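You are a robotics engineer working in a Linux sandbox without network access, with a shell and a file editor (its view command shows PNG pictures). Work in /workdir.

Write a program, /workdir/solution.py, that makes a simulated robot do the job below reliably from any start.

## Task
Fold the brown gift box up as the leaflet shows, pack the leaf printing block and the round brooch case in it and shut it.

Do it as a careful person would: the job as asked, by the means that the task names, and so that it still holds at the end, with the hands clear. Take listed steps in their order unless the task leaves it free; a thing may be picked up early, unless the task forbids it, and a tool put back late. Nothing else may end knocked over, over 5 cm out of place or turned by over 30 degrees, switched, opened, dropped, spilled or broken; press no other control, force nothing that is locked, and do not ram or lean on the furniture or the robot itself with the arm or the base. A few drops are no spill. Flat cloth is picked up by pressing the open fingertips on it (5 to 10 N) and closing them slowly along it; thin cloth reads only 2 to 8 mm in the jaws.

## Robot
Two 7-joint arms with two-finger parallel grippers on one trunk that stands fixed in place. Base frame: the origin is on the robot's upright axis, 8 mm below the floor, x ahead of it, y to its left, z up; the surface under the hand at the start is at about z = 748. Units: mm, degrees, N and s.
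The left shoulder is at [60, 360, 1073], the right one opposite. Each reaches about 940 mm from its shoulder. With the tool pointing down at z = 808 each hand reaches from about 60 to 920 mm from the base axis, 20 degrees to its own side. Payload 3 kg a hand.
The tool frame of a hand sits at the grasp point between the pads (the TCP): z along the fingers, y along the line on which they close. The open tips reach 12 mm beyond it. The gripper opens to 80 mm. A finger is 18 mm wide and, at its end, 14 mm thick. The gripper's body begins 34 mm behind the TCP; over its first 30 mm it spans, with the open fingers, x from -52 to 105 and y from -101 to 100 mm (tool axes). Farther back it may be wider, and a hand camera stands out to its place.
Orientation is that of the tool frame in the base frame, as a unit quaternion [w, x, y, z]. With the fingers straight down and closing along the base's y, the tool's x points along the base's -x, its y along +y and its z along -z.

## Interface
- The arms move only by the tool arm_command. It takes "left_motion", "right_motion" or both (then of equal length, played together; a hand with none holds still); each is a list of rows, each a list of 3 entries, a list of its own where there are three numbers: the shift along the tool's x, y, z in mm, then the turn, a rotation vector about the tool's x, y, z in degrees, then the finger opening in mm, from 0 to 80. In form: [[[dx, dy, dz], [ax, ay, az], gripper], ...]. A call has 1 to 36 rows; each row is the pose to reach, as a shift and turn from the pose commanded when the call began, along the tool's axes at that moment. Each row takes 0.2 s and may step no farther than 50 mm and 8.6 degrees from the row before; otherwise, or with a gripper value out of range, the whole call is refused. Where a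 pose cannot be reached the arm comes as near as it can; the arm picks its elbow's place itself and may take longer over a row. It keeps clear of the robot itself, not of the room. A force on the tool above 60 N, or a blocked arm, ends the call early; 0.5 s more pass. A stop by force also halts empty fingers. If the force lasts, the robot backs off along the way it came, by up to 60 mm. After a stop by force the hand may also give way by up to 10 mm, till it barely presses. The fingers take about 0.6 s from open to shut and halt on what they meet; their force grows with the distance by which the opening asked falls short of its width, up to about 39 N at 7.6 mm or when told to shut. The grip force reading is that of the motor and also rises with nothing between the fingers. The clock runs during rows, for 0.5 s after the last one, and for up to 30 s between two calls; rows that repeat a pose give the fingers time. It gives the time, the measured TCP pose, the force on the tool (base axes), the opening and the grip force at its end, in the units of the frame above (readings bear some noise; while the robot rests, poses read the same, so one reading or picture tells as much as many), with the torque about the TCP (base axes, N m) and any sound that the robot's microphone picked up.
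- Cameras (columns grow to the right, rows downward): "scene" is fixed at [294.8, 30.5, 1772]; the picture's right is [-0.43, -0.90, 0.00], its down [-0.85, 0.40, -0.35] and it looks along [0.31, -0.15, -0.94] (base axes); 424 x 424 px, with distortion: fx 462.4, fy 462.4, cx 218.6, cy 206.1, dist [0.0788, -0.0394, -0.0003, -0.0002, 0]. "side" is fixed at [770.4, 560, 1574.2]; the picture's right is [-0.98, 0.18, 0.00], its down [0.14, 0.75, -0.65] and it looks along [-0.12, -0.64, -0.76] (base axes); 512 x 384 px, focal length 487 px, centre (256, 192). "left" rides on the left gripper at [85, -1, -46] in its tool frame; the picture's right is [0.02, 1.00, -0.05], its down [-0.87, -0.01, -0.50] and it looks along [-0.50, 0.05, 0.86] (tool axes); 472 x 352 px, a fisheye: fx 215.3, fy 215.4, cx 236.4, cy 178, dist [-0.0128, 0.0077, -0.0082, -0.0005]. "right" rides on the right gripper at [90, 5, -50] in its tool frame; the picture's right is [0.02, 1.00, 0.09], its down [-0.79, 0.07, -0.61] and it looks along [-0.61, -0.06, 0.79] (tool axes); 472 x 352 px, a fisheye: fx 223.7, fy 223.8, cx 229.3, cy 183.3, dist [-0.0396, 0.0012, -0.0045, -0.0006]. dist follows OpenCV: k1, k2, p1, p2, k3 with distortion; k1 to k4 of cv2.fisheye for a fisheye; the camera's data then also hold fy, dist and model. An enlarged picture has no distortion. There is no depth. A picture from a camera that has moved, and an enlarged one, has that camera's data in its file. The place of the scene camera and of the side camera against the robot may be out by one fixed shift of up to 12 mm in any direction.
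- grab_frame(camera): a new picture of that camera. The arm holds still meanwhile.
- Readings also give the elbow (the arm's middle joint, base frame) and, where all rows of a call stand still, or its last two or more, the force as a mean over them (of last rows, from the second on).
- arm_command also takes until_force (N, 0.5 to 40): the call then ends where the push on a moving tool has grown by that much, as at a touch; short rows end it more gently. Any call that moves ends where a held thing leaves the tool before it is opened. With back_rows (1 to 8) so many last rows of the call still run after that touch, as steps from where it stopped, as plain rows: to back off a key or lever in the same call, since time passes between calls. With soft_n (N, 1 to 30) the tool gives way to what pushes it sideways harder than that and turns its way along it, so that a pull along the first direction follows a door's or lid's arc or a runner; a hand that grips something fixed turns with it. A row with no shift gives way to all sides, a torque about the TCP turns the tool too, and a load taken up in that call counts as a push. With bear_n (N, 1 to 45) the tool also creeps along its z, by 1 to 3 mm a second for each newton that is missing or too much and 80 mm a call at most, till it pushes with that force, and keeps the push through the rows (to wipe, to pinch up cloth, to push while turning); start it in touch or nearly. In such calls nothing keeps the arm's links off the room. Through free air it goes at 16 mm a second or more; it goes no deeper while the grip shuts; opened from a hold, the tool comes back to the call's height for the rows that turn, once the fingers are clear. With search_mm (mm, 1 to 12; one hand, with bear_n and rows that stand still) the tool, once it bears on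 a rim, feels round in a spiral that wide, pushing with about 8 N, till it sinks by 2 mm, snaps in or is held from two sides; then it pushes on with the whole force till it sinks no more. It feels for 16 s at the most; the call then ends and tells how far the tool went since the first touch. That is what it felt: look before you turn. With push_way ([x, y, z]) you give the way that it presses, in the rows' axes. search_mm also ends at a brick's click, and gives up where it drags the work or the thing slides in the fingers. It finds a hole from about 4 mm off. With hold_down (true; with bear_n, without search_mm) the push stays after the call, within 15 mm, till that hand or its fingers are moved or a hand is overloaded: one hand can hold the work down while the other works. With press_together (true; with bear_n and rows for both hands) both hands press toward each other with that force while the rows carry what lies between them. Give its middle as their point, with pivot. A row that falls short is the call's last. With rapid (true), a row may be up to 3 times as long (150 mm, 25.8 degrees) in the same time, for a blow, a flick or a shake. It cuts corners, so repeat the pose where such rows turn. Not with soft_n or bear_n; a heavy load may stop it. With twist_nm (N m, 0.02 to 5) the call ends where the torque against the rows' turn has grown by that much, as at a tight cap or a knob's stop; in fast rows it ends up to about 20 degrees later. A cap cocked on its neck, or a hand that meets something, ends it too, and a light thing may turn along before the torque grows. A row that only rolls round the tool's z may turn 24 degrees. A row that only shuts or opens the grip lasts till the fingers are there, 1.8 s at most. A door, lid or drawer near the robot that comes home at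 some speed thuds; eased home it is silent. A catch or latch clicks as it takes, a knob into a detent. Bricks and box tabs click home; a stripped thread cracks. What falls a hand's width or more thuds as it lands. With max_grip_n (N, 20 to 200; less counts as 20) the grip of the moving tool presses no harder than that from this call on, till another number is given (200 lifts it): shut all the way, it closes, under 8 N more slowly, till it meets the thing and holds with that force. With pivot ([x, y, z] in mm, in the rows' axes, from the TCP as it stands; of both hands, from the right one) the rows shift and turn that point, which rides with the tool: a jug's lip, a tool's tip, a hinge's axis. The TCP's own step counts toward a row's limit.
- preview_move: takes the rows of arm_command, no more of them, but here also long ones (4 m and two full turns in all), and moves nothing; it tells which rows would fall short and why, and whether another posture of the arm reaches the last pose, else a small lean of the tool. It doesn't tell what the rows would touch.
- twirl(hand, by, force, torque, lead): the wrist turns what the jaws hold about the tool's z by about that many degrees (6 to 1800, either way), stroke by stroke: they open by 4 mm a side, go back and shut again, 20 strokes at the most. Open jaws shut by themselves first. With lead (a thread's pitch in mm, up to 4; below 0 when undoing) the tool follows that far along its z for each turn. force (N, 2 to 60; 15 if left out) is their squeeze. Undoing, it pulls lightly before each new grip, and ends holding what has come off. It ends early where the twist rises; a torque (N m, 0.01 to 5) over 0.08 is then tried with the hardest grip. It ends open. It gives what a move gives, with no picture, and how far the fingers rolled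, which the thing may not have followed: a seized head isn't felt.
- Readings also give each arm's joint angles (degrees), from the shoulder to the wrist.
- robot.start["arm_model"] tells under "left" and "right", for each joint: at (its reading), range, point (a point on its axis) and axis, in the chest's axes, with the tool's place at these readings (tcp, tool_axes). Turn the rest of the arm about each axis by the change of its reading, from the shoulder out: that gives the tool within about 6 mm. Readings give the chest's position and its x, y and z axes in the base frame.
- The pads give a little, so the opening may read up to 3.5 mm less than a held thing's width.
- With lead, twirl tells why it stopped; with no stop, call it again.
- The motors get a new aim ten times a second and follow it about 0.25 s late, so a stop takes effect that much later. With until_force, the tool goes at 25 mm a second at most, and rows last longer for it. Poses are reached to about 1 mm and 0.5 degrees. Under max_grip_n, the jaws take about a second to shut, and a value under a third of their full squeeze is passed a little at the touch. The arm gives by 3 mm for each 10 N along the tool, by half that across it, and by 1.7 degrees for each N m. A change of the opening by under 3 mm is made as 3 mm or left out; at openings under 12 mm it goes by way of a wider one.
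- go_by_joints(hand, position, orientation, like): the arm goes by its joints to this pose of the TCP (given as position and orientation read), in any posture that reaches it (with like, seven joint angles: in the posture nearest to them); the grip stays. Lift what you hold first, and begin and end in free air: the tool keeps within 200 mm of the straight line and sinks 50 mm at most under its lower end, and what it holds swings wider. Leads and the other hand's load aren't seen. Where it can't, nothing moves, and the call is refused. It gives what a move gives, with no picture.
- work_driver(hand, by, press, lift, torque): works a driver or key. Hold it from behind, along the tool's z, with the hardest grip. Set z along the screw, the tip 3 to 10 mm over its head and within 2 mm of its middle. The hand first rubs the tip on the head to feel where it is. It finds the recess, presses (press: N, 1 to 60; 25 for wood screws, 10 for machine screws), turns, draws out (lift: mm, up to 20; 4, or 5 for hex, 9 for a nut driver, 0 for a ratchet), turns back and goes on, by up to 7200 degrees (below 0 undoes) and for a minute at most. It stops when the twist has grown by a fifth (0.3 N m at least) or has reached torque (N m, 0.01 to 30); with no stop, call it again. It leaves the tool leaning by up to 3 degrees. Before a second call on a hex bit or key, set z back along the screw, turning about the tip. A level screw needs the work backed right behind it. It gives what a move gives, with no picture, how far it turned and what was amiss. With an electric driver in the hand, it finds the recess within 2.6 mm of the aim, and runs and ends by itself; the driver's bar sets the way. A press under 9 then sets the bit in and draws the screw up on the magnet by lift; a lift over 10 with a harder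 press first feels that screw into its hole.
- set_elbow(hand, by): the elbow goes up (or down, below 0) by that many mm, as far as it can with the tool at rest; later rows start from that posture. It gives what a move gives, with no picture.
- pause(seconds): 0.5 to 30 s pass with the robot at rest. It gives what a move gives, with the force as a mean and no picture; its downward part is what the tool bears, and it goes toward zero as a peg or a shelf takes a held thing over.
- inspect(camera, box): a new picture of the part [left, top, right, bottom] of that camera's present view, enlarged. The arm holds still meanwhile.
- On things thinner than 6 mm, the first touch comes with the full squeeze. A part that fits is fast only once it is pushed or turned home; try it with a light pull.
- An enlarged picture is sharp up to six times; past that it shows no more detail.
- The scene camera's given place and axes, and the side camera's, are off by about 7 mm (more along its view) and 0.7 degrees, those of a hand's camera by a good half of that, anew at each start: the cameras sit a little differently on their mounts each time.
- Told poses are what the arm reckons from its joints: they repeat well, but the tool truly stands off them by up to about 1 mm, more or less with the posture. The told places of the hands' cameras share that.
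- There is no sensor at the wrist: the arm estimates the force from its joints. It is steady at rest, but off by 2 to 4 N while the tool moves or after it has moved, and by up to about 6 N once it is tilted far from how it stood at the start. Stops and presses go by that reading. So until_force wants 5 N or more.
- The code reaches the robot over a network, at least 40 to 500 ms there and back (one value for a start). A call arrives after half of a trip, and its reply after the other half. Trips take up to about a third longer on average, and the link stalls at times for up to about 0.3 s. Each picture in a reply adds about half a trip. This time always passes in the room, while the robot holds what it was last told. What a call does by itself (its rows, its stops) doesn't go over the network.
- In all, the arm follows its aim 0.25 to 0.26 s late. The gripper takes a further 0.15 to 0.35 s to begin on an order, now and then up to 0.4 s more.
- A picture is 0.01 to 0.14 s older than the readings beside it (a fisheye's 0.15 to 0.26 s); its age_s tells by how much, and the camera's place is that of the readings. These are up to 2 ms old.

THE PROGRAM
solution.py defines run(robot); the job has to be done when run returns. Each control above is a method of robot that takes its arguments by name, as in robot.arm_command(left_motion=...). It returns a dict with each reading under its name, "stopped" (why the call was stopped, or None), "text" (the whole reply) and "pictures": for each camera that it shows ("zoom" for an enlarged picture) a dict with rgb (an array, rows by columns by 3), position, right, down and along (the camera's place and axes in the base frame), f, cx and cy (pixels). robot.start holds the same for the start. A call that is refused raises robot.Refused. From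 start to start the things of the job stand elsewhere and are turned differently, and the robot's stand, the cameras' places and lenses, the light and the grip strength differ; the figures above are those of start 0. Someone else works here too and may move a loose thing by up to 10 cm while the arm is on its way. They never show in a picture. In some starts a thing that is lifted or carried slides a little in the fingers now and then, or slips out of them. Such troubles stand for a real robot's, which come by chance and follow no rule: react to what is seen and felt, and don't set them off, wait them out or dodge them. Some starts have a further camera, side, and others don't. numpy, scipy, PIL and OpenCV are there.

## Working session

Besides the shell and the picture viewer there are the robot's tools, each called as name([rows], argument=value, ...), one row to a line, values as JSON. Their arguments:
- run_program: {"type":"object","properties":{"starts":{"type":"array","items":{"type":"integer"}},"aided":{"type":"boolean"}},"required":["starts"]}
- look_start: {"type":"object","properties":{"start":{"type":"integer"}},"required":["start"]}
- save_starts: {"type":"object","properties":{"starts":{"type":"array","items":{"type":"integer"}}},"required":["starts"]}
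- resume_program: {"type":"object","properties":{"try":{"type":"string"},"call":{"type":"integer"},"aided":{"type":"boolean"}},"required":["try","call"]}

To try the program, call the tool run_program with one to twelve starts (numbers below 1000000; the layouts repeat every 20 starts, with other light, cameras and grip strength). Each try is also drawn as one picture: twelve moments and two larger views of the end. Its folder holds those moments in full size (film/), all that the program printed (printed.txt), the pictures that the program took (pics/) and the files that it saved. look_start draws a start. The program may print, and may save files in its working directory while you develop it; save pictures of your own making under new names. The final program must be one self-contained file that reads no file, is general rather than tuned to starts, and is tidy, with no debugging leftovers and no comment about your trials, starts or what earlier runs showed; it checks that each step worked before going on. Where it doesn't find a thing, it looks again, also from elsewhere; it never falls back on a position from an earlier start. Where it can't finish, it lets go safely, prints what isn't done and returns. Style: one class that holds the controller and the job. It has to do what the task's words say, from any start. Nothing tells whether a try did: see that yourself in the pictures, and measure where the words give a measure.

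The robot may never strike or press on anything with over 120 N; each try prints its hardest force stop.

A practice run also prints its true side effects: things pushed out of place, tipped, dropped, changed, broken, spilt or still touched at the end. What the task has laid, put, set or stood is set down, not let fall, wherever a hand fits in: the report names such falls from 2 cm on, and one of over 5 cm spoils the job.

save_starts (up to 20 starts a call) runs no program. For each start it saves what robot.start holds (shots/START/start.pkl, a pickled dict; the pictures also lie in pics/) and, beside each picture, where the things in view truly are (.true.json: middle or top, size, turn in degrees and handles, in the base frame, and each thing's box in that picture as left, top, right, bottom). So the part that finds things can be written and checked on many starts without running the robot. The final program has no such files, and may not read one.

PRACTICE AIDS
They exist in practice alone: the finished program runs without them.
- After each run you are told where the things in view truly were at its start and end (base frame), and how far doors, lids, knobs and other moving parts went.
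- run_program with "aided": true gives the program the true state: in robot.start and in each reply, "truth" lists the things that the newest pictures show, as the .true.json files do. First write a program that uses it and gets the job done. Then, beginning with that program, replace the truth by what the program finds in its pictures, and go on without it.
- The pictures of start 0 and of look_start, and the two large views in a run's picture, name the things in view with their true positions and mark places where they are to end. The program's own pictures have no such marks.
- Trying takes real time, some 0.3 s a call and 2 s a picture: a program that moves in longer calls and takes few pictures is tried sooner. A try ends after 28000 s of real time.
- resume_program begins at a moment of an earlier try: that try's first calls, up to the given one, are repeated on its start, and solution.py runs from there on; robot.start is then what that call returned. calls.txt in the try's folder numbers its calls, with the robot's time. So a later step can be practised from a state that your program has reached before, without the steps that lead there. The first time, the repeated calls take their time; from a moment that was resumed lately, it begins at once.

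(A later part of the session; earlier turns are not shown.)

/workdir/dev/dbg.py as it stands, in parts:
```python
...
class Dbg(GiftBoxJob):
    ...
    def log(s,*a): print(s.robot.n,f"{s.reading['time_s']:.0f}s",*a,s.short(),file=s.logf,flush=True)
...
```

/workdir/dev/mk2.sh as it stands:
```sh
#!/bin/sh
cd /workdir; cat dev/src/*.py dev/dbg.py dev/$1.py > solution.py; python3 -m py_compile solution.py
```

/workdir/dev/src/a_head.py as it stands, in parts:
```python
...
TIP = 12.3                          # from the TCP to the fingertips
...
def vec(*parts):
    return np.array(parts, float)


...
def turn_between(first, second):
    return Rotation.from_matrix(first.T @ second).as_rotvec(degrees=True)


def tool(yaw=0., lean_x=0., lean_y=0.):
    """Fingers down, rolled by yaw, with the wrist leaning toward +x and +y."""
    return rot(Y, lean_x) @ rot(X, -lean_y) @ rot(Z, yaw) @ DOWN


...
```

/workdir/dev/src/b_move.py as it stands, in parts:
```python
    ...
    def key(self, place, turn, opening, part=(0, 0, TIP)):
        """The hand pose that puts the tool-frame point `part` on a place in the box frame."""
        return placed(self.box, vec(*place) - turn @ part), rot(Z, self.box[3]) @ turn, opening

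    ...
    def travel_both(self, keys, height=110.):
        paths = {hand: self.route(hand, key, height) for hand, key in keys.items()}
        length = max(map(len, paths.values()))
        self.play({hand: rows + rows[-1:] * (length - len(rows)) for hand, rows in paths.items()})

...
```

run_program(starts=[26,33,35], aided=true)

```text
start 26: the program ran to its end; ended at 48 s after 25 calls; force stops 2, the hardest at 76 N; side effects: none; picture: runs/037_start26/film.png
truly, at the start (base frame, mm): brown gift box middle [711.0, -271.0, 732.0], turned 140.0 degrees; leaf printing block middle [716.0, 124.0, 750.0], turned 177.0 degrees; brown gift box inside top [710.0, -272.0, 733.0], turned 140.0 degrees; round brooch case middle [665.0, 235.0, 751.0], turned -112.0 degrees; goods board middle [694.0, 171.0, 736.0], turned -145.0 degrees; brown gift box right back ear middle [565.0, -287.0, 732.0], turned to 0.0 degrees (shut 90.0, open 0.0); brown gift box right lid wing middle [506.0, -373.0, 732.0], turned to 0.0 degrees (shut 90.0, open 0.0); brown gift box back wall middle [642.0, -352.0, 732.0], turned to -0.0 degrees (shut 90.0, open 0.0); brown gift box lid middle [577.0, -429.0, 732.0], turned to 0.0 degrees (shut 90.0, open 0.0); brown gift box left lid wing middle [645.0, -490.0, 732.0], turned to 0.0 degrees (shut 90.0, open 0.0); brown gift box right side middle [633.0, -206.0, 732.0], turned to -0.0 degrees (shut 90.0, open 0.0); brown gift box lid flap middle [515.0, -503.0, 732.0], turned to 0.0 degrees (shut 90.0, open 0.0); brown gift box left back ear middle [720.0, -417.0, 732.0], turned to 0.0 degrees (shut 90.0, open 0.0); brown gift box left side middle [788.0, -336.0, 732.0], turned to -0.0 degrees (shut 90.0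, open 0.0); brown gift box right front ear middle [703.0, -124.0, 732.0], turned to -0.0 degrees (shut 90.0, open 0.0); brown gift box front wall middle [779.0, -190.0, 732.0], turned to -0.0 degrees (shut 90.0, open 0.0)
truly, at the end (base frame, mm): brown gift box middle [612.0, -191.0, 732.0], turned 178.0 degrees; leaf printing block middle [716.0, 124.0, 750.0], turned 177.0 degrees; brown gift box inside top [612.0, -192.0, 733.0], turned 178.0 degrees; round brooch case middle [665.0, 235.0, 751.0], turned -112.0 degrees; brown gift box right lid wing middle [512.0, -397.0, 732.0], turned to -0.4 degrees (shut 90.0, open 0.0); brown gift box lid middle [603.0, -398.0, 732.0], turned to -0.2 degrees (shut 90.0, open 0.0); brown gift box right back ear middle [507.0, -292.0, 732.0], turned to 0.0 degrees (shut 90.0, open 0.0); brown gift box lid flap middle [599.0, -494.0, 732.0], turned to 0.1 degrees (shut 90.0, open 0.0); brown gift box back wall middle [607.0, -297.0, 732.0], turned to 0.1 degrees (shut 90.0, open 0.0); brown gift box left lid wing middle [694.0, -405.0, 732.0], turned to 0.0 degrees (shut 90.0, open 0.0); brown gift box right side middle [511.0, -186.0, 732.0], turned to 0.0 degrees (shut 90.0, open 0.0); brown gift box left back ear middle [708.0, -300.0, 732.0], turned to 0.0 degrees (shut 90.0, open 0.0); brown gift box left side middle [713.0, -195.0, 732.0], turned to -0.0 degrees (shut 90.0, open 0.0); brown gift box right front ear middle [515.0, -79.0, 732.0], turned to 0.1 degrees (shut 90.0, open 0.0); brown gift box front wall middle [616.0, -84.0, 732.0], turned to 0.1 degrees (shut 90.0, open 0.0); brown gift box wall top middle [617.0, -56.0, 732.0], turned to 0.0 degrees (shut 90.0, open 0.0)
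truly, parts that move: brown gift box right back ear turns from 90 (shut) to 0 (open) degrees: 0 at the start, 0 to 0 on the way, 0 at the end; brown gift box right lid wing turns from 90 (shut) to 0 (open) degrees: 0 at the start, -0.4 to 0 on the way, -0.4 at the end; brown gift box back wall turns from 90 (shut) to 0 (open) degrees: -0 at the start, -0 to 0.1 on the way, 0.1 at the end; brown gift box lid turns from 90 (shut) to 0 (open) degrees: 0 at the start, -0.2 to 0 on the way, -0.2 at the end; brown gift box left lid wing turns from 90 (shut) to 0 (open) degrees: 0 at the start, 0 to 0 on the way, 0 at the end; brown gift box right side turns from 90 (shut) to 0 (open) degrees: -0 at the start, -0 to -0 on the way, 0 at the end; brown gift box lid flap turns from 90 (shut) to 0 (open) degrees: 0 at the start, 0 to 0.1 on the way, 0.1 at the end; brown gift box left back ear turns from 90 (shut) to 0 (open) degrees: 0 at the start, 0 to 0 on the way, 0 at the end
EXC 25 RuntimeError('stopped in row 3 (right hand): the force on the tool passed its limit at 76 N (the readings are from after the stop); the commanded pose is now the measured one')

start 33: the program ran to its end; ended at 77 s after 40 calls; force stops 0; side effects: none; picture: runs/037_start33/film.png
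truly, at the start (base frame, mm): brown gift box middle [371.0, -324.0, 733.0], turned -179.0 degrees; leaf printing block middle [357.0, 49.0, 752.0], turned 138.0 degrees; brown gift box inside top [371.0, -326.0, 734.0], turned -179.0 degrees; round brooch case middle [401.0, 109.0, 752.0], turned 23.0 degrees; goods board middle [370.0, 67.0, 737.0], turned 163.0 degrees; brown gift box left back ear middle [474.0, -428.0, 733.0], turned to 0.0 degrees (shut 90.0, open 0.0); brown gift box back wall middle [374.0, -430.0, 733.0], turned to -0.0 degrees (shut 90.0, open 0.0); brown gift box left lid wing middle [467.0, -533.0, 733.0], turned to 0.0 degrees (shut 90.0, open 0.0); brown gift box lid middle [376.0, -531.0, 733.0], turned to 0.0 degrees (shut 90.0, open 0.0); brown gift box left side middle [472.0, -322.0, 733.0], turned to -0.0 degrees (shut 90.0, open 0.0); brown gift box right back ear middle [273.0, -432.0, 733.0], turned to 0.0 degrees (shut 90.0, open 0.0); brown gift box right lid wing middle [285.0, -536.0, 733.0], turned to 0.0 degrees (shut 90.0, open 0.0); brown gift box lid flap middle [378.0, -628.0, 733.0], turned to 0.0 degrees (shut 90.0, open 0.0); brown gift box inner wall middle [368.0, -162.0, 733.0], turned to 0.0 degrees (shut 90.0, open 0.0); brown gift box right side middle [270.0, -326.0, 733.0], turned to -0.0 degrees (shut 90.0, open 0.0); brown gift box left front ear middle [470.0, -215.0, 733.0], turned to -0.0 degrees (shut 90.0, open 0.0)
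truly, at the end (base frame, mm): brown gift box middle [354.0, -348.0, 733.0], turned -167.0 degrees; leaf printing block middle [357.0, 49.0, 752.0], turned 138.0 degrees; brown gift box inside top [354.0, -350.0, 734.0], turned -167.0 degrees; round brooch case middle [401.0, 109.0, 752.0], turned 23.0 degrees; brown gift box back wall middle [378.0, -452.0, 733.0], turned to -0.0 degrees (shut 90.0, open 0.0); brown gift box right back ear middle [280.0, -475.0, 733.0], turned to 0.0 degrees (shut 90.0, open 0.0); brown gift box right side middle [255.0, -372.0, 733.0], turned to 0.0 degrees (shut 90.0, open 0.0); brown gift box lid middle [402.0, -550.0, 733.0], turned to 0.0 degrees (shut 90.0, open 0.0); brown gift box right lid wing middle [314.0, -574.0, 733.0], turned to 0.0 degrees (shut 90.0, open 0.0); brown gift box left back ear middle [476.0, -428.0, 733.0], turned to 0.0 degrees (shut 90.0, open 0.0); brown gift box left side middle [452.0, -325.0, 733.0], turned to 0.0 degrees (shut 90.0, open 0.0); brown gift box left lid wing middle [491.0, -532.0, 733.0], turned to 0.0 degrees (shut 90.0, open 0.0); brown gift box front wall middle [329.0, -245.0, 733.0], turned to 0.0 degrees (shut 90.0, open 0.0); brown gift box right front ear middle [230.0, -267.0, 733.0], turned to 0.0 degrees (shut 90.0, open 0.0); brown gift box wall top middle [322.0, -218.0, 733.0], turned to -0.0 degrees (shut 90.0, open 0.0); brown gift box lid flap middle [424.0, -644.0, 733.0], turned to -0.0 degrees (shut 90.0, open 0.0)
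truly, parts that move: brown gift box left back ear turns from 90 (shut) to 0 (open) degrees: 0 at the start, 0 to 0 on the way, 0 at the end; brown gift box back wall turns from 90 (shut) to 0 (open) degrees: -0 at the start, -0 to -0 on the way, -0 at the end; brown gift box left lid wing turns from 90 (shut) to 0 (open) degrees: 0 at the start, 0 to 0 on the way, 0 at the end; brown gift box lid turns from 90 (shut) to 0 (open) degrees: 0 at the start, 0 to 0 on the way, 0 at the end; brown gift box left side turns from 90 (shut) to 0 (open) degrees: -0 at the start, -0 to -0 on the way, 0 at the end; brown gift box right back ear turns from 90 (shut) to 0 (open) degrees: 0 at the start, 0 to 0 on the way, 0 at the end; brown gift box right lid wing turns from 90 (shut) to 0 (open) degrees: 0 at the start, 0 to 0 on the way, 0 at the end; brown gift box lid flap turns from 90 (shut) to 0 (open) degrees: 0 at the start, 0 to 0 on the way, -0 at the end
EXC 40 RuntimeError('right hand out of reach, approached as far as the arm can: row 1 (row 1: joint 4, 7 at its end (1 is at the shoulder); short by 13.0 mm')

start 35: the program ran to its end; ended at 143 s after 67 calls; force stops 0; side effects: gift box is still touched; picture: runs/037_start35/film.png
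truly, at the start (base frame, mm): brown gift box middle [494.0, 13.0, 746.0], turned -134.0 degrees; leaf printing block middle [563.0, 298.0, 766.0], turned 80.0 degrees; brown gift box inside top [495.0, 12.0, 748.0], turned -134.0 degrees; round brooch case middle [595.0, 192.0, 765.0], turned -64.0 degrees; brown gift box back wall middle [570.0, -62.0, 746.0], turned to -0.0 degrees (shut 90.0, open 0.0); brown gift box right back ear middle [499.0, -133.0, 746.0], turned to 0.0 degrees (shut 90.0, open 0.0); brown gift box lid middle [642.0, -132.0, 746.0], turned to 0.0 degrees (shut 90.0, open 0.0); brown gift box right lid wing middle [580.0, -199.0, 746.0], turned to 0.0 degrees (shut 90.0, open 0.0); brown gift box right side middle [423.0, -59.0, 746.0], turned to -0.0 degrees (shut 90.0, open 0.0); brown gift box left back ear middle [640.0, 11.0, 746.0], turned to 0.0 degrees (shut 90.0, open 0.0); brown gift box left lid wing middle [708.0, -70.0, 746.0], turned to 0.0 degrees (shut 90.0, open 0.0); brown gift box left side middle [565.0, 85.0, 746.0], turned to -0.0 degrees (shut 90.0, open 0.0); goods board middle [572.0, 255.0, 751.0], turned 30.0 degrees; brown gift box lid flap middle [711.0, -200.0, 746.0], turned to 0.0 degrees (shut 90.0, open 0.0); brown gift box front wall middle [418.0, 87.0, 746.0], turned to -0.0 degrees (shut 90.0, open 0.0); brown gift box right front ear middle [346.0, 16.0, 746.0], turned to -0.0 degrees (shut 90.0, open 0.0)
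truly, at the end (base frame, mm): brown gift box middle [507.0, -151.0, 746.0], turned -173.0 degrees; leaf printing block middle [563.0, 298.0, 766.0], turned 80.0 degrees; brown gift box inside top [508.0, -153.0, 748.0], turned -173.0 degrees; round brooch case middle [595.0, 192.0, 765.0], turned -64.0 degrees; brown gift box back wall middle [520.0, -256.0, 746.0], turned to 0.0 degrees (shut 90.0, open 0.0); brown gift box right back ear middle [420.0, -268.0, 746.0], turned to 0.0 degrees (shut 90.0, open 0.0); brown gift box left back ear middle [620.0, -244.0, 746.0], turned to 0.0 degrees (shut 90.0, open 0.0); brown gift box right side middle [407.0, -163.0, 746.0], turned to 0.0 degrees (shut 90.0, open 0.0); brown gift box left side middle [608.0, -139.0, 746.0], turned to 0.0 degrees (shut 90.0, open 0.0); brown gift box lid middle [533.0, -357.0, 746.0], turned to -0.0 degrees (shut 90.0, open 0.0); brown gift box front wall middle [494.0, -45.0, 746.0], turned to 0.0 degrees (shut 90.0, open 0.0); brown gift box right lid wing middle [443.0, -371.0, 746.0], turned to -0.0 degrees (shut 90.0, open 0.0); brown gift box left lid wing middle [623.0, -349.0, 746.0], turned to 0.0 degrees (shut 90.0, open 0.0); brown gift box wall top middle [491.0, -18.0, 746.0], turned to -0.0 degrees (shut 90.0, open 0.0); brown gift box right front ear middle [394.0, -56.0, 747.0], turned to 1.0 degrees (shut 90.0, open 0.0); brown gift box left front ear middle [595.0, -32.0, 747.0], turned to 0.2 degrees (shut 90.0, open 0.0)
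truly, parts that move: brown gift box back wall turns from 90 (shut) to 0 (open) degrees: -0 at the start, -0 to -0 on the way, 0 at the end; brown gift box right back ear turns from 90 (shut) to 0 (open) degrees: 0 at the start, 0 to 0 on the way, 0 at the end; brown gift box lid turns from 90 (shut) to 0 (open) degrees: 0 at the start, 0 to 0 on the way, -0 at the end; brown gift box right lid wing turns from 90 (shut) to 0 (open) degrees: 0 at the start, 0 to 0 on the way, -0 at the end; brown gift box right side turns from 90 (shut) to 0 (open) degrees: -0 at the start, -0 to -0 on the way, 0 at the end; brown gift box left back ear turns from 90 (shut) to 0 (open) degrees: 0 at the start, 0 to 0 on the way, 0 at the end; brown gift box left lid wing turns from 90 (shut) to 0 (open) degrees: 0 at the start, 0 to 0 on the way, 0 at the end; brown gift box left side turns from 90 (shut) to 0 (open) degrees: -0 at the start, -0 to -0 on the way, 0 at the end
EXC 67 RuntimeError('left hand out of reach, approached as far as the arm can: row 1 (row 1: the arm would meet the other arm; short by 22.0 mm')
```

```bash
cd /workdir && cat > dev/lg.sh <<'E'
#!/bin/sh
# lg.sh RUNDIRPREFIX from to [all]
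awk -v a=${2:-0} -v b=${3:-9999} '$1>=a && $1<=b' /workdir/runs/$1*/log.txt | grep -v '^  ' | grep -v "${4}travel [lr]\[[^=]*w[0-9.]*  *$" | sed 's/  */ /g; s/\[ /[/g; s/\. / /g; s/\.\]/]/g; s/ \]/]/g; s/^\([0-9]*\) [0-9]*s \([a-z_]*\/\)*\([a-z_]*\)/\1 \3/; s/ {}//g; s/FIT [a-z_/]*/FIT/; s/hand out of reach, approached as far as the arm can/OOR/; s/-0 /0 /g; s/\.0\([] ]\)/\1/g' | cut -c1-190
E
dev/lg.sh 037_start26 9; dev/lg.sh 037_start33 20; dev/lg.sh 037_start35 14
```

```text
10 FIT [712.4 -277.3 725 -40] err [1.8 -6.3 -5 0.1] all=0.91 {'lid': 0.3} err[1.8 -6.3 -5 0.1]
12 touch r[0 0.2 7.9] F[-2 -2 -0] w79.9 
13 feel_table r[0.3 0.3 2.9] F[-4 -4 8] w79.9 err[1.6 -6.3 -0.1 0.1]
16 FIT [714.1 -271.8 729.8 -40] err [3.5 -0.8 -0.2 0] all=0.83 {('tab', -1): 0.0} err[3.5 -0.8 -0.2 0]
18 push_blank r[-17.7 2.8 0.7] F[0 0 -1] w79.9 err[128.9 -88 -0.2 -23.7]
19 push_blank r[-13.5 4.2 1.4] F[-2 1 -2] w79.9 
22 FIT [716.6 -260.7 729.8 -40.9] err [131.4 -77.1 -0.2 -24.7] all=0.02 {'inner': 0.0, 'flap': 0.0, ('tab', 1): 0.0, ('side', 1): 0.0, ('wing', 1): 0.0, ('ear', 1, 1): 0.0, ('ear', 1, -1): 0
22 FIT [588.7 -184.8 729.8 -16.2] err [3.4 -1.2 -0.2 0.1] all=0.74 {'inner': 0.4, ('tab', 1): 0.1, ('tab', -1): 0.2} err[3.4 -1.2 -0.2 0.1]
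24 push_blank r[-41.7 -255.8 -0.6] F[-6 -3 -1] w37.8 stops so far: 1, the hardest at 70 N | stopped in row 20 (right hand): the force on the tool passed its limit at 70 N (the readings are f
25 push_blank r[-41.8 -258.7 -0.8] F[-9 1 6] w39.2 stops so far: 2, the hardest at 76 N | stopped in row 3 (right hand): the force on the tool passed its limit at 76 N (the readings are from
25 Traceback (most recent call last):
22 FIT [353.1 -332.9 730.6 9.8] err [-7.6 36.8 -0.4 0.6] all=0.24 {'inner': 0.0, 'lid': 0.0, 'flap': 0.0, ('tab', 1): 0.0, ('wing', 1): 0.0, ('ear', 1, 1): 0.0, ('tab', -1): 0.0, ('side', -1
22 FIT [359.7 -372.3 730.5 9.1] err [-1 -2.6 -0.5 -0] all=0.69 {('side', -1): 0.4, ('wing', -1): 0.4, ('ear', -1, 1): 0.3, ('ear', -1, -1): 0.0} err[-1 -2.6 -0.5 -0]
24 push_blank r[32.2 -307.1 0.4] F[-1 0 -1] w70 err[6 -24.1 -0.5 -4.4]
25 push_blank r[32.1 -311.1 1.7] F[-1 2 -1] w70 
28 FIT [352.9 -351.5 730.5 13.4] err [-0.8 -3.3 -0.5 -0.1] all=0.44 {'lid': 0.2, 'flap': 0.2, ('side', -1): 0.0, ('wing', -1): 0.3, ('ear', -1, 1): 0.0, ('ear', -1, -1): 0.0, 'all': 0.4} err
28 FIT [352.2 -347 730.5 13.7] err [-1.5 1.1 -0.5 0.2] all=0.75 {'inner': 0.4, ('side', -1): 0.4, ('ear', -1, 1): 0.1} err[-1.5 1.1 -0.5 0.2]
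35 travel r[-39.2 -85.7 177.5] F[1 2 -1] w79.9 right OOR: row 8 (row 8: joint 4, 7 at its end (1 is at the shoulder); short by 6 mm and 4 degrees 
36 travel r[-38.7 -85 179.4] F[1 1 -0] w79.9 right OOR: row 1 (row 1: joint 4, 7 at its end (1 is at the shoulder); short by 7 mm and 5 degrees 
37 travel r[-38.8 -84.7 180] F[0 2 -1] w79.9 right OOR: row 1 (row 1: joint 4, 7 at its end (1 is at the shoulder); short by 7 mm and 4 degrees 
38 travel r[-38.9 -84.7 181.5] F[1 1 0] w79.9 right OOR: row 1 (row 1: joint 4, 7 at its end (1 is at the shoulder); short by 7 mm and 4 degrees 
39 travel r[-38.1 -84.2 182.5] F[1 0 0] w79.9 right OOR: row 1 (row 1: joint 4, 7 at its end (1 is at the shoulder); short by 6 mm and 3 degrees 
40 travel r[-39.5 -83.1 183.5] F[0 0 0] w79.9 right OOR: row 1 (row 1: joint 4, 7 at its end (1 is at the shoulder); short by 13 mm and 7 degree 
40 Traceback (most recent call last):
16 FIT [496.5 12.3 744.5 45.6] err [2.8 -0.8 -0.5 -0.1] all=0.94 {('ear', -1, 1): 0.4} err[2.8 -0.8 -0.5 -0.1]
18 push_blank r[6 173.1 0.1] F[1 -1 1] w69.9 err[-16.2 15.4 -0.5 1.1]
19 push_blank r[5.6 177.2 1.6] F[1 -3 1] w69.9 
22 FIT [514.3 -2.8 744.5 44.5] err [1.5 0.6 -0.5 0.1] all=0.57 {'inner': 0.4, ('tab', 1): 0.0, ('wing', 1): 0.4, ('ear', 1, 1): 0.4, ('tab', -1): 0.0, ('wing', -1): 0.4} err[1.5 0.6 -0.5 0.1
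24 push_blank r[-63.1 -117.3 1.4] F[3 -2 -0] w80.1 err[114.1 109.9 -0.5 22.5]
25 push_blank r[-59.7 -119.2 2.2] F[1 -2 -0] w80.1 
28 FIT [514.3 -2.8 744.5 44.5] err [114.1 109.9 -0.5 22.5] all=0.00 {'inner': 0.0, 'flap': 0.0, ('tab', 1): 0.0, ('side', 1): 0.0, ('wing', 1): 0.0, ('ear', 1, 1): 0.0, ('ear', 1, -1): 0.0, 
28 FIT [403.4 -114 744.5 21.9] err [3.2 -1.3 -0.5 -0.1] all=0.74 {('side', -1): 0.1, ('ear', -1, 1): 0.0, ('ear', -1, -1): 0.5} err[3.2 -1.3 -0.5 -0.1]
30 push_blank r[-65.2 55.1 -1.2] F[-50 13 14] w80.1 err[-64.3 -8.7 -0.5 8.6]
31 push_blank r[-65.7 55.1 -1.1] F[-39 9 6] w80.1 
32 travel r[0.7 -156.8 275.8] F[0 1 0] w80.1 Rfe=1 err[-95.4 -8.2 -0.5 15.2]
34 FIT [406.3 -112.9 744.5 21.9] err [-92.5 -7.1 -0.5 15.1] all=0.00 {'inner': 0.0, 'flap': 0.0, ('tab', 1): 0.0, ('side', 1): 0.0, ('wing', 1): 0.0, ('ear', 1, 1): 0.0, ('ear', 1, -1): 0.0,
34 FIT [501.9 -107.7 744.4 6.6] err [3.2 -1.9 -0.6 -0.1] all=1.00 err[3.2 -1.9 -0.6 -0.1]
36 push_blank r[-0.6 152.9 0.9] F[1 2 -0] w69.9 err[-2.1 43.2 -0.6 -0.3]
37 push_blank r[-0.5 156.8 1.9] F[1 0 -1] w69.9 
40 FIT [503.3 -124.2 744.4 6.8] err [-0.7 26.6 -0.6 -0.2] all=0.43 {'inner': 0.2, ('tab', 1): 0.0, ('wing', 1): 0.3, ('ear', 1, 1): 0.1, ('tab', -1): 0.0, ('wing', -1): 0.3, ('ear', -1, 1): 
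40 FIT [506.9 -153.8 744.4 6.8] err [2.9 -2.9 -0.6 -0.2] all=1.00 err[2.9 -2.9 -0.6 -0.2]
60 FIT [504.1 -152.1 744.4 6.8] err [0.2 -1.3 -0.6 -0.3] all=1.00 err[0.2 -1.3 -0.6 -0.3]
62 hold r[2.8 -53.7 5.6] F[-5 1 32] w80.1 err[-2.9 -1.4 -0.6 -0.2]
65 FIT [506.4 -151.8 744.4 6.8] err [-0.6 -1.1 -0.6 -0.3] all=0.81 {('wing', 1): 0.0, ('wing', -1): 0.0} err[-0.6 -1.1 -0.6 -0.3]
66 travel l[33 70.1 178.6] F[0 1 2] w80.1 left OOR: row 3 (row 3: the arm would meet the other arm; short by 4 mm and 0 degrees) 
67 travel l[32.6 70.1 178.7] F[0 1 2] w80.1 left OOR: row 1 (row 1: the arm would meet the other arm; short by 22 mm and 2 degrees) 
67 Traceback (most recent call last):
```

```bash
cd /workdir && ls runs/037_start35/film | tail -4; cat dev/mont.py | head -20
```

```text
08_104s.png
09_122s.png
10_135s.png
11_143s.png
#!/usr/bin/env python3
# mont.py run cols names...  -> v/m.png
import sys,cv2,numpy as np,glob,os
run=sys.argv[1]
d=sorted(glob.glob('/workdir/runs/*'),key=lambda p:int(os.path.basename(p).split('_')[0]))[-1] if run=='last' else glob.glob(f'/workdir/runs/{int(run):03d}_*')[0]
cols=int(sys.argv[2]); fs=[]
for n in sys.argv[3:]:
    fs+=sorted(f for f in glob.glob(f'{d}/{n}.png') if not f.endswith('film.png'))
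W=int(os.environ.get('W',min(1536//cols,760)))
ims=[]
for f in fs:
    im=cv2.imread(f); im=cv2.resize(im,(W,int(W*im.shape[0]/im.shape[1])),interpolation=cv2.INTER_CUBIC if W>im.shape[1] else cv2.INTER_AREA)
    cv2.putText(im,os.path.basename(f)[:-4],(3,14),0,0.5,(0,255,255),1); ims.append(im)
rows=[]
for i in range(0,len(ims),cols):
    r=ims[i:i+cols]; H=max(x.shape[0] for x in r)
    r=[np.pad(x,((0,H-x.shape[0]),(0,0),(0,0))) for x in r]+[np.zeros((H,W,3),np.uint8)]*(cols-len(r))
    rows.append(np.hstack(r))
cv2.imwrite('/workdir/v/m.png',np.vstack(rows)); print(d,len(fs))
```

View /workdir/runs/037_start35/film.png

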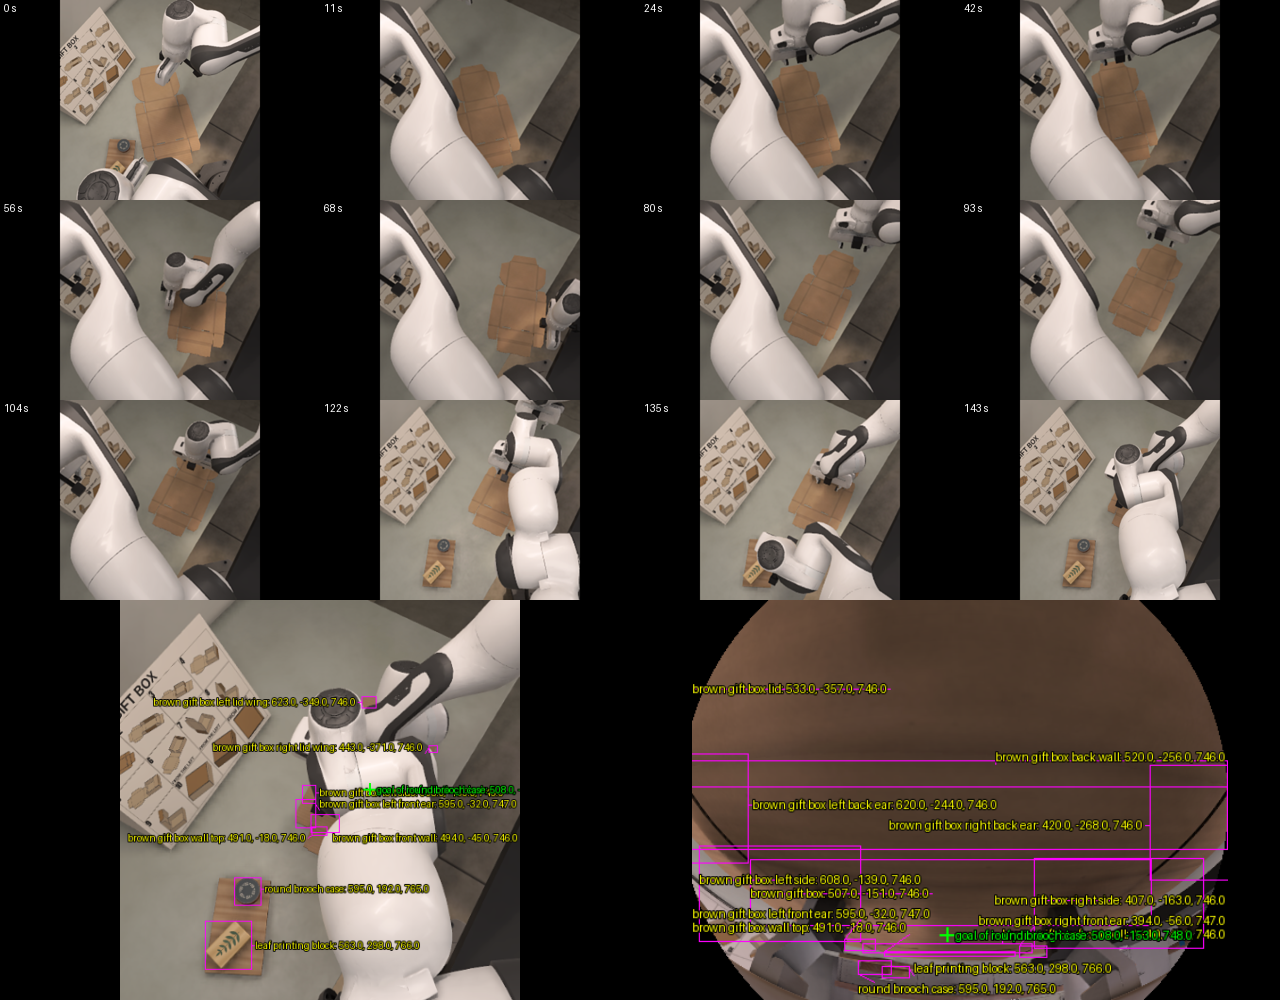

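```bash
cd /workdir && cat > dev/m5.py <<'E'
def main(j):
    j.box=vec(480,-200,745,0)
    j.travel_both({'left':j.key((0,250,150),tool(-90,0,15),80),'right':j.key((0,-250,150),tool(90,0,-15),80)},150)
    def pv(keys):
        m={}
        for h,ks in keys.items():
            p,R,_=j.aim[h]; m[h+'_motion']=[[((k[0]-p)@R).tolist(),turn_between(R,k[1]).tolist(),80.] for k in ks]
        t=j.robot.preview_move(**m)['text']
        if 'short by' not in t: return 'ok'
        return ('' if 'other arm' in t else 'L')+str(round(float(re.findall(r'short by ([\d.]+)',t)[-1])))
    for box in ((354,-348,13),(400,-230,0),(430,-130,0),(430,-130,-12),(507,-151,7),(614,-214,9)):
        j.box=vec(box[0],box[1],745,box[2])
        for lr,ll in ((20,20),(25,20),(25,25)):
            H=j.key((0,-55,3),tool(90,0,-lr),80,(9,0,TIP))
            j.log('REP side',box,lr,ll,*[pv({'right':[H,H],'left':[j.key((x,y,z),tool(-90,2.5*np.sign(x),ll),80,(9,0,TIP)) for y in (250,-55)]}) for x in (-93,-40,93) for z in (0,70)])
    for box in ((360,-190,6),(420,-100,0),(430,0,0),(430,0,-12),(492,-18,0),(534,-18,18)):
        j.box=vec(box[0],box[1],745,box[2])
        for lr,ll in ((20,10),(20,18)):
            H=j.key((0,-150,3),tool(-90,0,ll),80,(9,0,TIP))
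            j.log('REP wing',box,lr,ll,*[pv({'left':[H,H],'right':[j.key((x,y,z),tool(90,2.5*np.sign(x),-lr),80,(9,0,TIP)) for y in (-400,-150)]}) for x in (-80,30,80) for z in (0,60)])
E
(echo "RESUME=None"; cat dev/m5.py) > /tmp/x && mv /tmp/x dev/m5.py; dev/mk2.sh m5
```

```text
(no output)
```

resume_program(try="037_start26", call=1)

```text
start 26: the program crashed; ended at 3 s after 0 calls; force stops 0; side effects: none; picture: runs/038_start26/film.png
truly, at the start (base frame, mm): brown gift box middle [711.0, -271.0, 732.0], turned 140.0 degrees; leaf printing block middle [716.0, 124.0, 750.0], turned 177.0 degrees; brown gift box inside top [710.0, -272.0, 733.0], turned 140.0 degrees; round brooch case middle [665.0, 235.0, 751.0], turned -112.0 degrees; goods board middle [694.0, 171.0, 736.0], turned -145.0 degrees; brown gift box right back ear middle [565.0, -287.0, 732.0], turned to 0.0 degrees (shut 90.0, open 0.0); brown gift box right lid wing middle [506.0, -373.0, 732.0], turned to 0.0 degrees (shut 90.0, open 0.0); brown gift box back wall middle [642.0, -352.0, 732.0], turned to -0.0 degrees (shut 90.0, open 0.0); brown gift box lid middle [577.0, -429.0, 732.0], turned to 0.0 degrees (shut 90.0, open 0.0); brown gift box left lid wing middle [645.0, -490.0, 732.0], turned to 0.0 degrees (shut 90.0, open 0.0); brown gift box right side middle [633.0, -206.0, 732.0], turned to -0.0 degrees (shut 90.0, open 0.0); brown gift box lid flap middle [515.0, -503.0, 732.0], turned to 0.0 degrees (shut 90.0, open 0.0); brown gift box left back ear middle [720.0, -417.0, 732.0], turned to 0.0 degrees (shut 90.0, open 0.0); brown gift box left side middle [788.0, -336.0, 732.0], turned to -0.0 degrees (shut 90.0, open 0.0); brown gift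 box right front ear middle [703.0, -124.0, 732.0], turned to -0.0 degrees (shut 90.0, open 0.0); brown gift box front wall middle [779.0, -190.0, 732.0], turned to -0.0 degrees (shut 90.0, open 0.0)
truly, at the end (base frame, mm): brown gift box middle [711.0, -271.0, 732.0], turned 140.0 degrees; leaf printing block middle [716.0, 124.0, 750.0], turned 177.0 degrees; brown gift box inside top [710.0, -272.0, 733.0], turned 140.0 degrees; round brooch case middle [665.0, 235.0, 751.0], turned -112.0 degrees; brown gift box right back ear middle [565.0, -287.0, 732.0], turned to 0.0 degrees (shut 90.0, open 0.0); brown gift box right lid wing middle [506.0, -373.0, 732.0], turned to 0.0 degrees (shut 90.0, open 0.0)
truly, parts that move: brown gift box right back ear turns from 90 (shut) to 0 (open) degrees: 0 at the start, 0 to 0 on the way, 0 at the end; brown gift box right lid wing turns from 90 (shut) to 0 (open) degrees: 0 at the start, 0 to 0 on the way, 0 at the end; brown gift box back wall turns from 90 (shut) to 0 (open) degrees: -0 at the start, -0 to -0 on the way, -0 at the end; brown gift box lid turns from 90 (shut) to 0 (open) degrees: 0 at the start, 0 to 0 on the way, 0 at the end; brown gift box left lid wing turns from 90 (shut) to 0 (open) degrees: 0 at the start, 0 to 0 on the way, 0 at the end; brown gift box right side turns from 90 (shut) to 0 (open) degrees: -0 at the start, -0 to -0 on the way, -0 at the end; brown gift box lid flap turns from 90 (shut) to 0 (open) degrees: 0 at the start, 0 to 0 on the way, 0 at the end; brown gift box left back ear turns from 90 (shut) to 0 (open) degrees: 0 at the start, 0 to 0 on the way, 0 at the end
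Traceback (most recent call last):
  File "solution.py", line 1068, in run
    j=Dbg(robot,RESUME)
  File "solution.py", line 1033, in __init__
    super().__init__(spy); s.D={'start':spy.start,'views':[]}
    ~~~~~~~~~~~~~~~~^^^^^
  File "solution.py", line 145, in __init__
    self.lens = {hand: self.study_lens(hand) for hand in HANDS}
                       ~~~~~~~~~~~~~~~^^^^^^
  File "solution.py", line 287, in study_lens
    camera = self.robot.start['pictures'][hand]
             ~~~~~~~~~~~~~~~~~~~~~~~~~~~~^^^^^^
KeyError: 'left'
```

```bash
cd /workdir && grep REP runs/038*/log.txt | cut -d' ' -f4-
```

```text
(no output)
```

```bash
cd /workdir && sed -i "s/^RESUME=None/RESUME=('037_start26',1)/" dev/m5.py; dev/mk2.sh m5
```

```text
(no output)
```

resume_program(try="037_start26", call=1)

```text
start 26: the program ran to its end; ended at 34 s after 182 calls; force stops 0; side effects: none; picture: runs/039_start26/film.png
truly, at the start (base frame, mm): brown gift box middle [711.0, -271.0, 732.0], turned 140.0 degrees; leaf printing block middle [716.0, 124.0, 750.0], turned 177.0 degrees; brown gift box inside top [710.0, -272.0, 733.0], turned 140.0 degrees; round brooch case middle [665.0, 235.0, 751.0], turned -112.0 degrees; goods board middle [694.0, 171.0, 736.0], turned -145.0 degrees; brown gift box right back ear middle [565.0, -287.0, 732.0], turned to 0.0 degrees (shut 90.0, open 0.0); brown gift box right lid wing middle [506.0, -373.0, 732.0], turned to 0.0 degrees (shut 90.0, open 0.0); brown gift box back wall middle [642.0, -352.0, 732.0], turned to -0.0 degrees (shut 90.0, open 0.0); brown gift box lid middle [577.0, -429.0, 732.0], turned to 0.0 degrees (shut 90.0, open 0.0); brown gift box left lid wing middle [645.0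, -490.0, 732.0], turned to 0.0 degrees (shut 90.0, open 0.0); brown gift box right side middle [633.0, -206.0, 732.0], turned to -0.0 degrees (shut 90.0, open 0.0); brown gift box lid flap middle [515.0, -503.0, 732.0], turned to 0.0 degrees (shut 90.0, open 0.0); brown gift box left back ear middle [720.0, -417.0, 732.0], turned to 0.0 degrees (shut 90.0, open 0.0); brown gift box left side middle [788.0, -336.0, 732.0], turned to -0.0 degrees (shut 90.0, open 0.0); brown gift box right front ear middle [703.0, -124.0, 732.0], turned to -0.0 degrees (shut 90.0, open 0.0); brown gift box front wall middle [779.0, -190.0, 732.0], turned to -0.0 degrees (shut 90.0, open 0.0)
truly, at the end (base frame, mm): brown gift box middle [711.0, -271.0, 732.0], turned 140.0 degrees; leaf printing block middle [716.0, 124.0, 750.0], turned 177.0 degrees; brown gift box inside top [710.0, -272.0, 733.0], turned 140.0 degrees; round brooch case middle [665.0, 235.0, 751.0], turned -112.0 degrees; brown gift box lid flap middle [515.0, -503.0, 732.0], turned to 0.0 degrees (shut 90.0, open 0.0); brown gift box right lid wing middle [506.0, -373.0, 732.0], turned to 0.0 degrees (shut 90.0, open 0.0); brown gift box lid middle [577.0, -429.0, 732.0], turned to 0.0 degrees (shut 90.0, open 0.0); brown gift box left lid wing middle [645.0, -490.0, 732.0], turned to 0.0 degrees (shut 90.0, open 0.0); brown gift box right back ear middle [565.0, -287.0, 732.0], turned to 0.0 degrees (shut 90.0, open 0.0); brown gift box back wall middle [642.0, -352.0, 732.0], turned to -0.0 degrees (shut 90.0, open 0.0); goods board middle [694.0, 171.0, 736.0], turned -145.0 degrees; brown gift box left back ear middle [720.0, -417.0, 732.0], turned to 0.0 degrees (shut 90.0, open 0.0); brown gift box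 right front ear middle [703.0, -124.0, 732.0], turned to -0.0 degrees (shut 90.0, open 0.0); brown gift box right side middle [633.0, -206.0, 732.0], turned to -0.0 degrees (shut 90.0, open 0.0); brown gift box left side middle [788.0, -336.0, 732.0], turned to -0.0 degrees (shut 90.0, open 0.0); brown gift box front wall middle [779.0, -190.0, 732.0], turned to -0.0 degrees (shut 90.0, open 0.0)
truly, parts that move: brown gift box right back ear turns from 90 (shut) to 0 (open) degrees: 0 at the start, 0 to 0 on the way, 0 at the end; brown gift box right lid wing turns from 90 (shut) to 0 (open) degrees: 0 at the start, 0 to 0 on the way, 0 at the end; brown gift box back wall turns from 90 (shut) to 0 (open) degrees: -0 at the start, -0 to -0 on the way, -0 at the end; brown gift box lid turns from 90 (shut) to 0 (open) degrees: 0 at the start, 0 to 0 on the way, 0 at the end; brown gift box left lid wing turns from 90 (shut) to 0 (open) degrees: 0 at the start, 0 to 0 on the way, 0 at the end; brown gift box right side turns from 90 (shut) to 0 (open) degrees: -0 at the start, -0 to -0 on the way, -0 at the end; brown gift box lid flap turns from 90 (shut) to 0 (open) degrees: 0 at the start, 0 to 0 on the way, 0 at the end; brown gift box left back ear turns from 90 (shut) to 0 (open) degrees: 0 at the start, 0 to 0 on the way, 0 at the end
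```

```bash
cd /workdir && grep REP runs/039*/log.txt | cut -d' ' -f4-
```

```text
side (354, -348, 13) 20 20 L295 52 31 63 47 75 
side (354, -348, 13) 25 20 L295 30 11 40 26 53 
side (354, -348, 13) 25 25 L295 16 ok 26 6 40 
side (400, -230, 0) 20 20 11 57 34 78 42 76 
side (400, -230, 0) 25 20 ok 33 12 49 22 44 
side (400, -230, 0) 25 25 ok 19 ok 35 ok 41 
side (430, -130, 0) 20 20 10 71 65 89 11 53 
side (430, -130, 0) 25 20 ok 39 18 60 ok 33 
side (430, -130, 0) 25 25 ok 26 ok 46 ok 20 
side (430, -130, -12) 20 20 10 69 52 87 42 54 
side (430, -130, -12) 25 20 ok 38 16 59 11 44 
side (430, -130, -12) 25 25 ok 25 ok 44 ok 22 
side (507, -151, 7) 20 20 14 82 61 93 22 44 
side (507, -151, 7) 25 20 ok 48 26 65 ok 11 
side (507, -151, 7) 25 25 ok 34 ok 50 ok ok 
side (614, -214, 9) 20 20 16 83 65 93 94 76 
side (614, -214, 9) 25 20 ok 53 33 68 L81 L66 
side (614, -214, 9) 25 25 ok 38 11 53 L67 L52 
wing (360, -190, 6) 20 10 77 73 12 25 37 42 
wing (360, -190, 6) 20 18 45 36 ok 5 ok ok 
wing (420, -100, 0) 20 10 ok 42 10 31 ok 14 
wing (420, -100, 0) 20 18 ok 18 ok 10 ok ok 
wing (430, 0, 0) 20 10 ok 61 11 31 ok 13 
wing (430, 0, 0) 20 18 ok 62 ok 9 ok ok 
wing (430, 0, -12) 20 10 83 L52 10 23 ok 13 
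wing (430, 0, -12) 20 18 82 L52 ok 5 ok ok 
wing (492, -18, 0) 20 10 ok 23 10 30 ok 13 
wing (492, -18, 0) 20 18 ok 12 ok 9 ok ok 
wing (534, -18, 18) 20 10 ok 35 10 23 41 20 
wing (534, -18, 18) 20 18 ok ok ok 11 5 ok 
```

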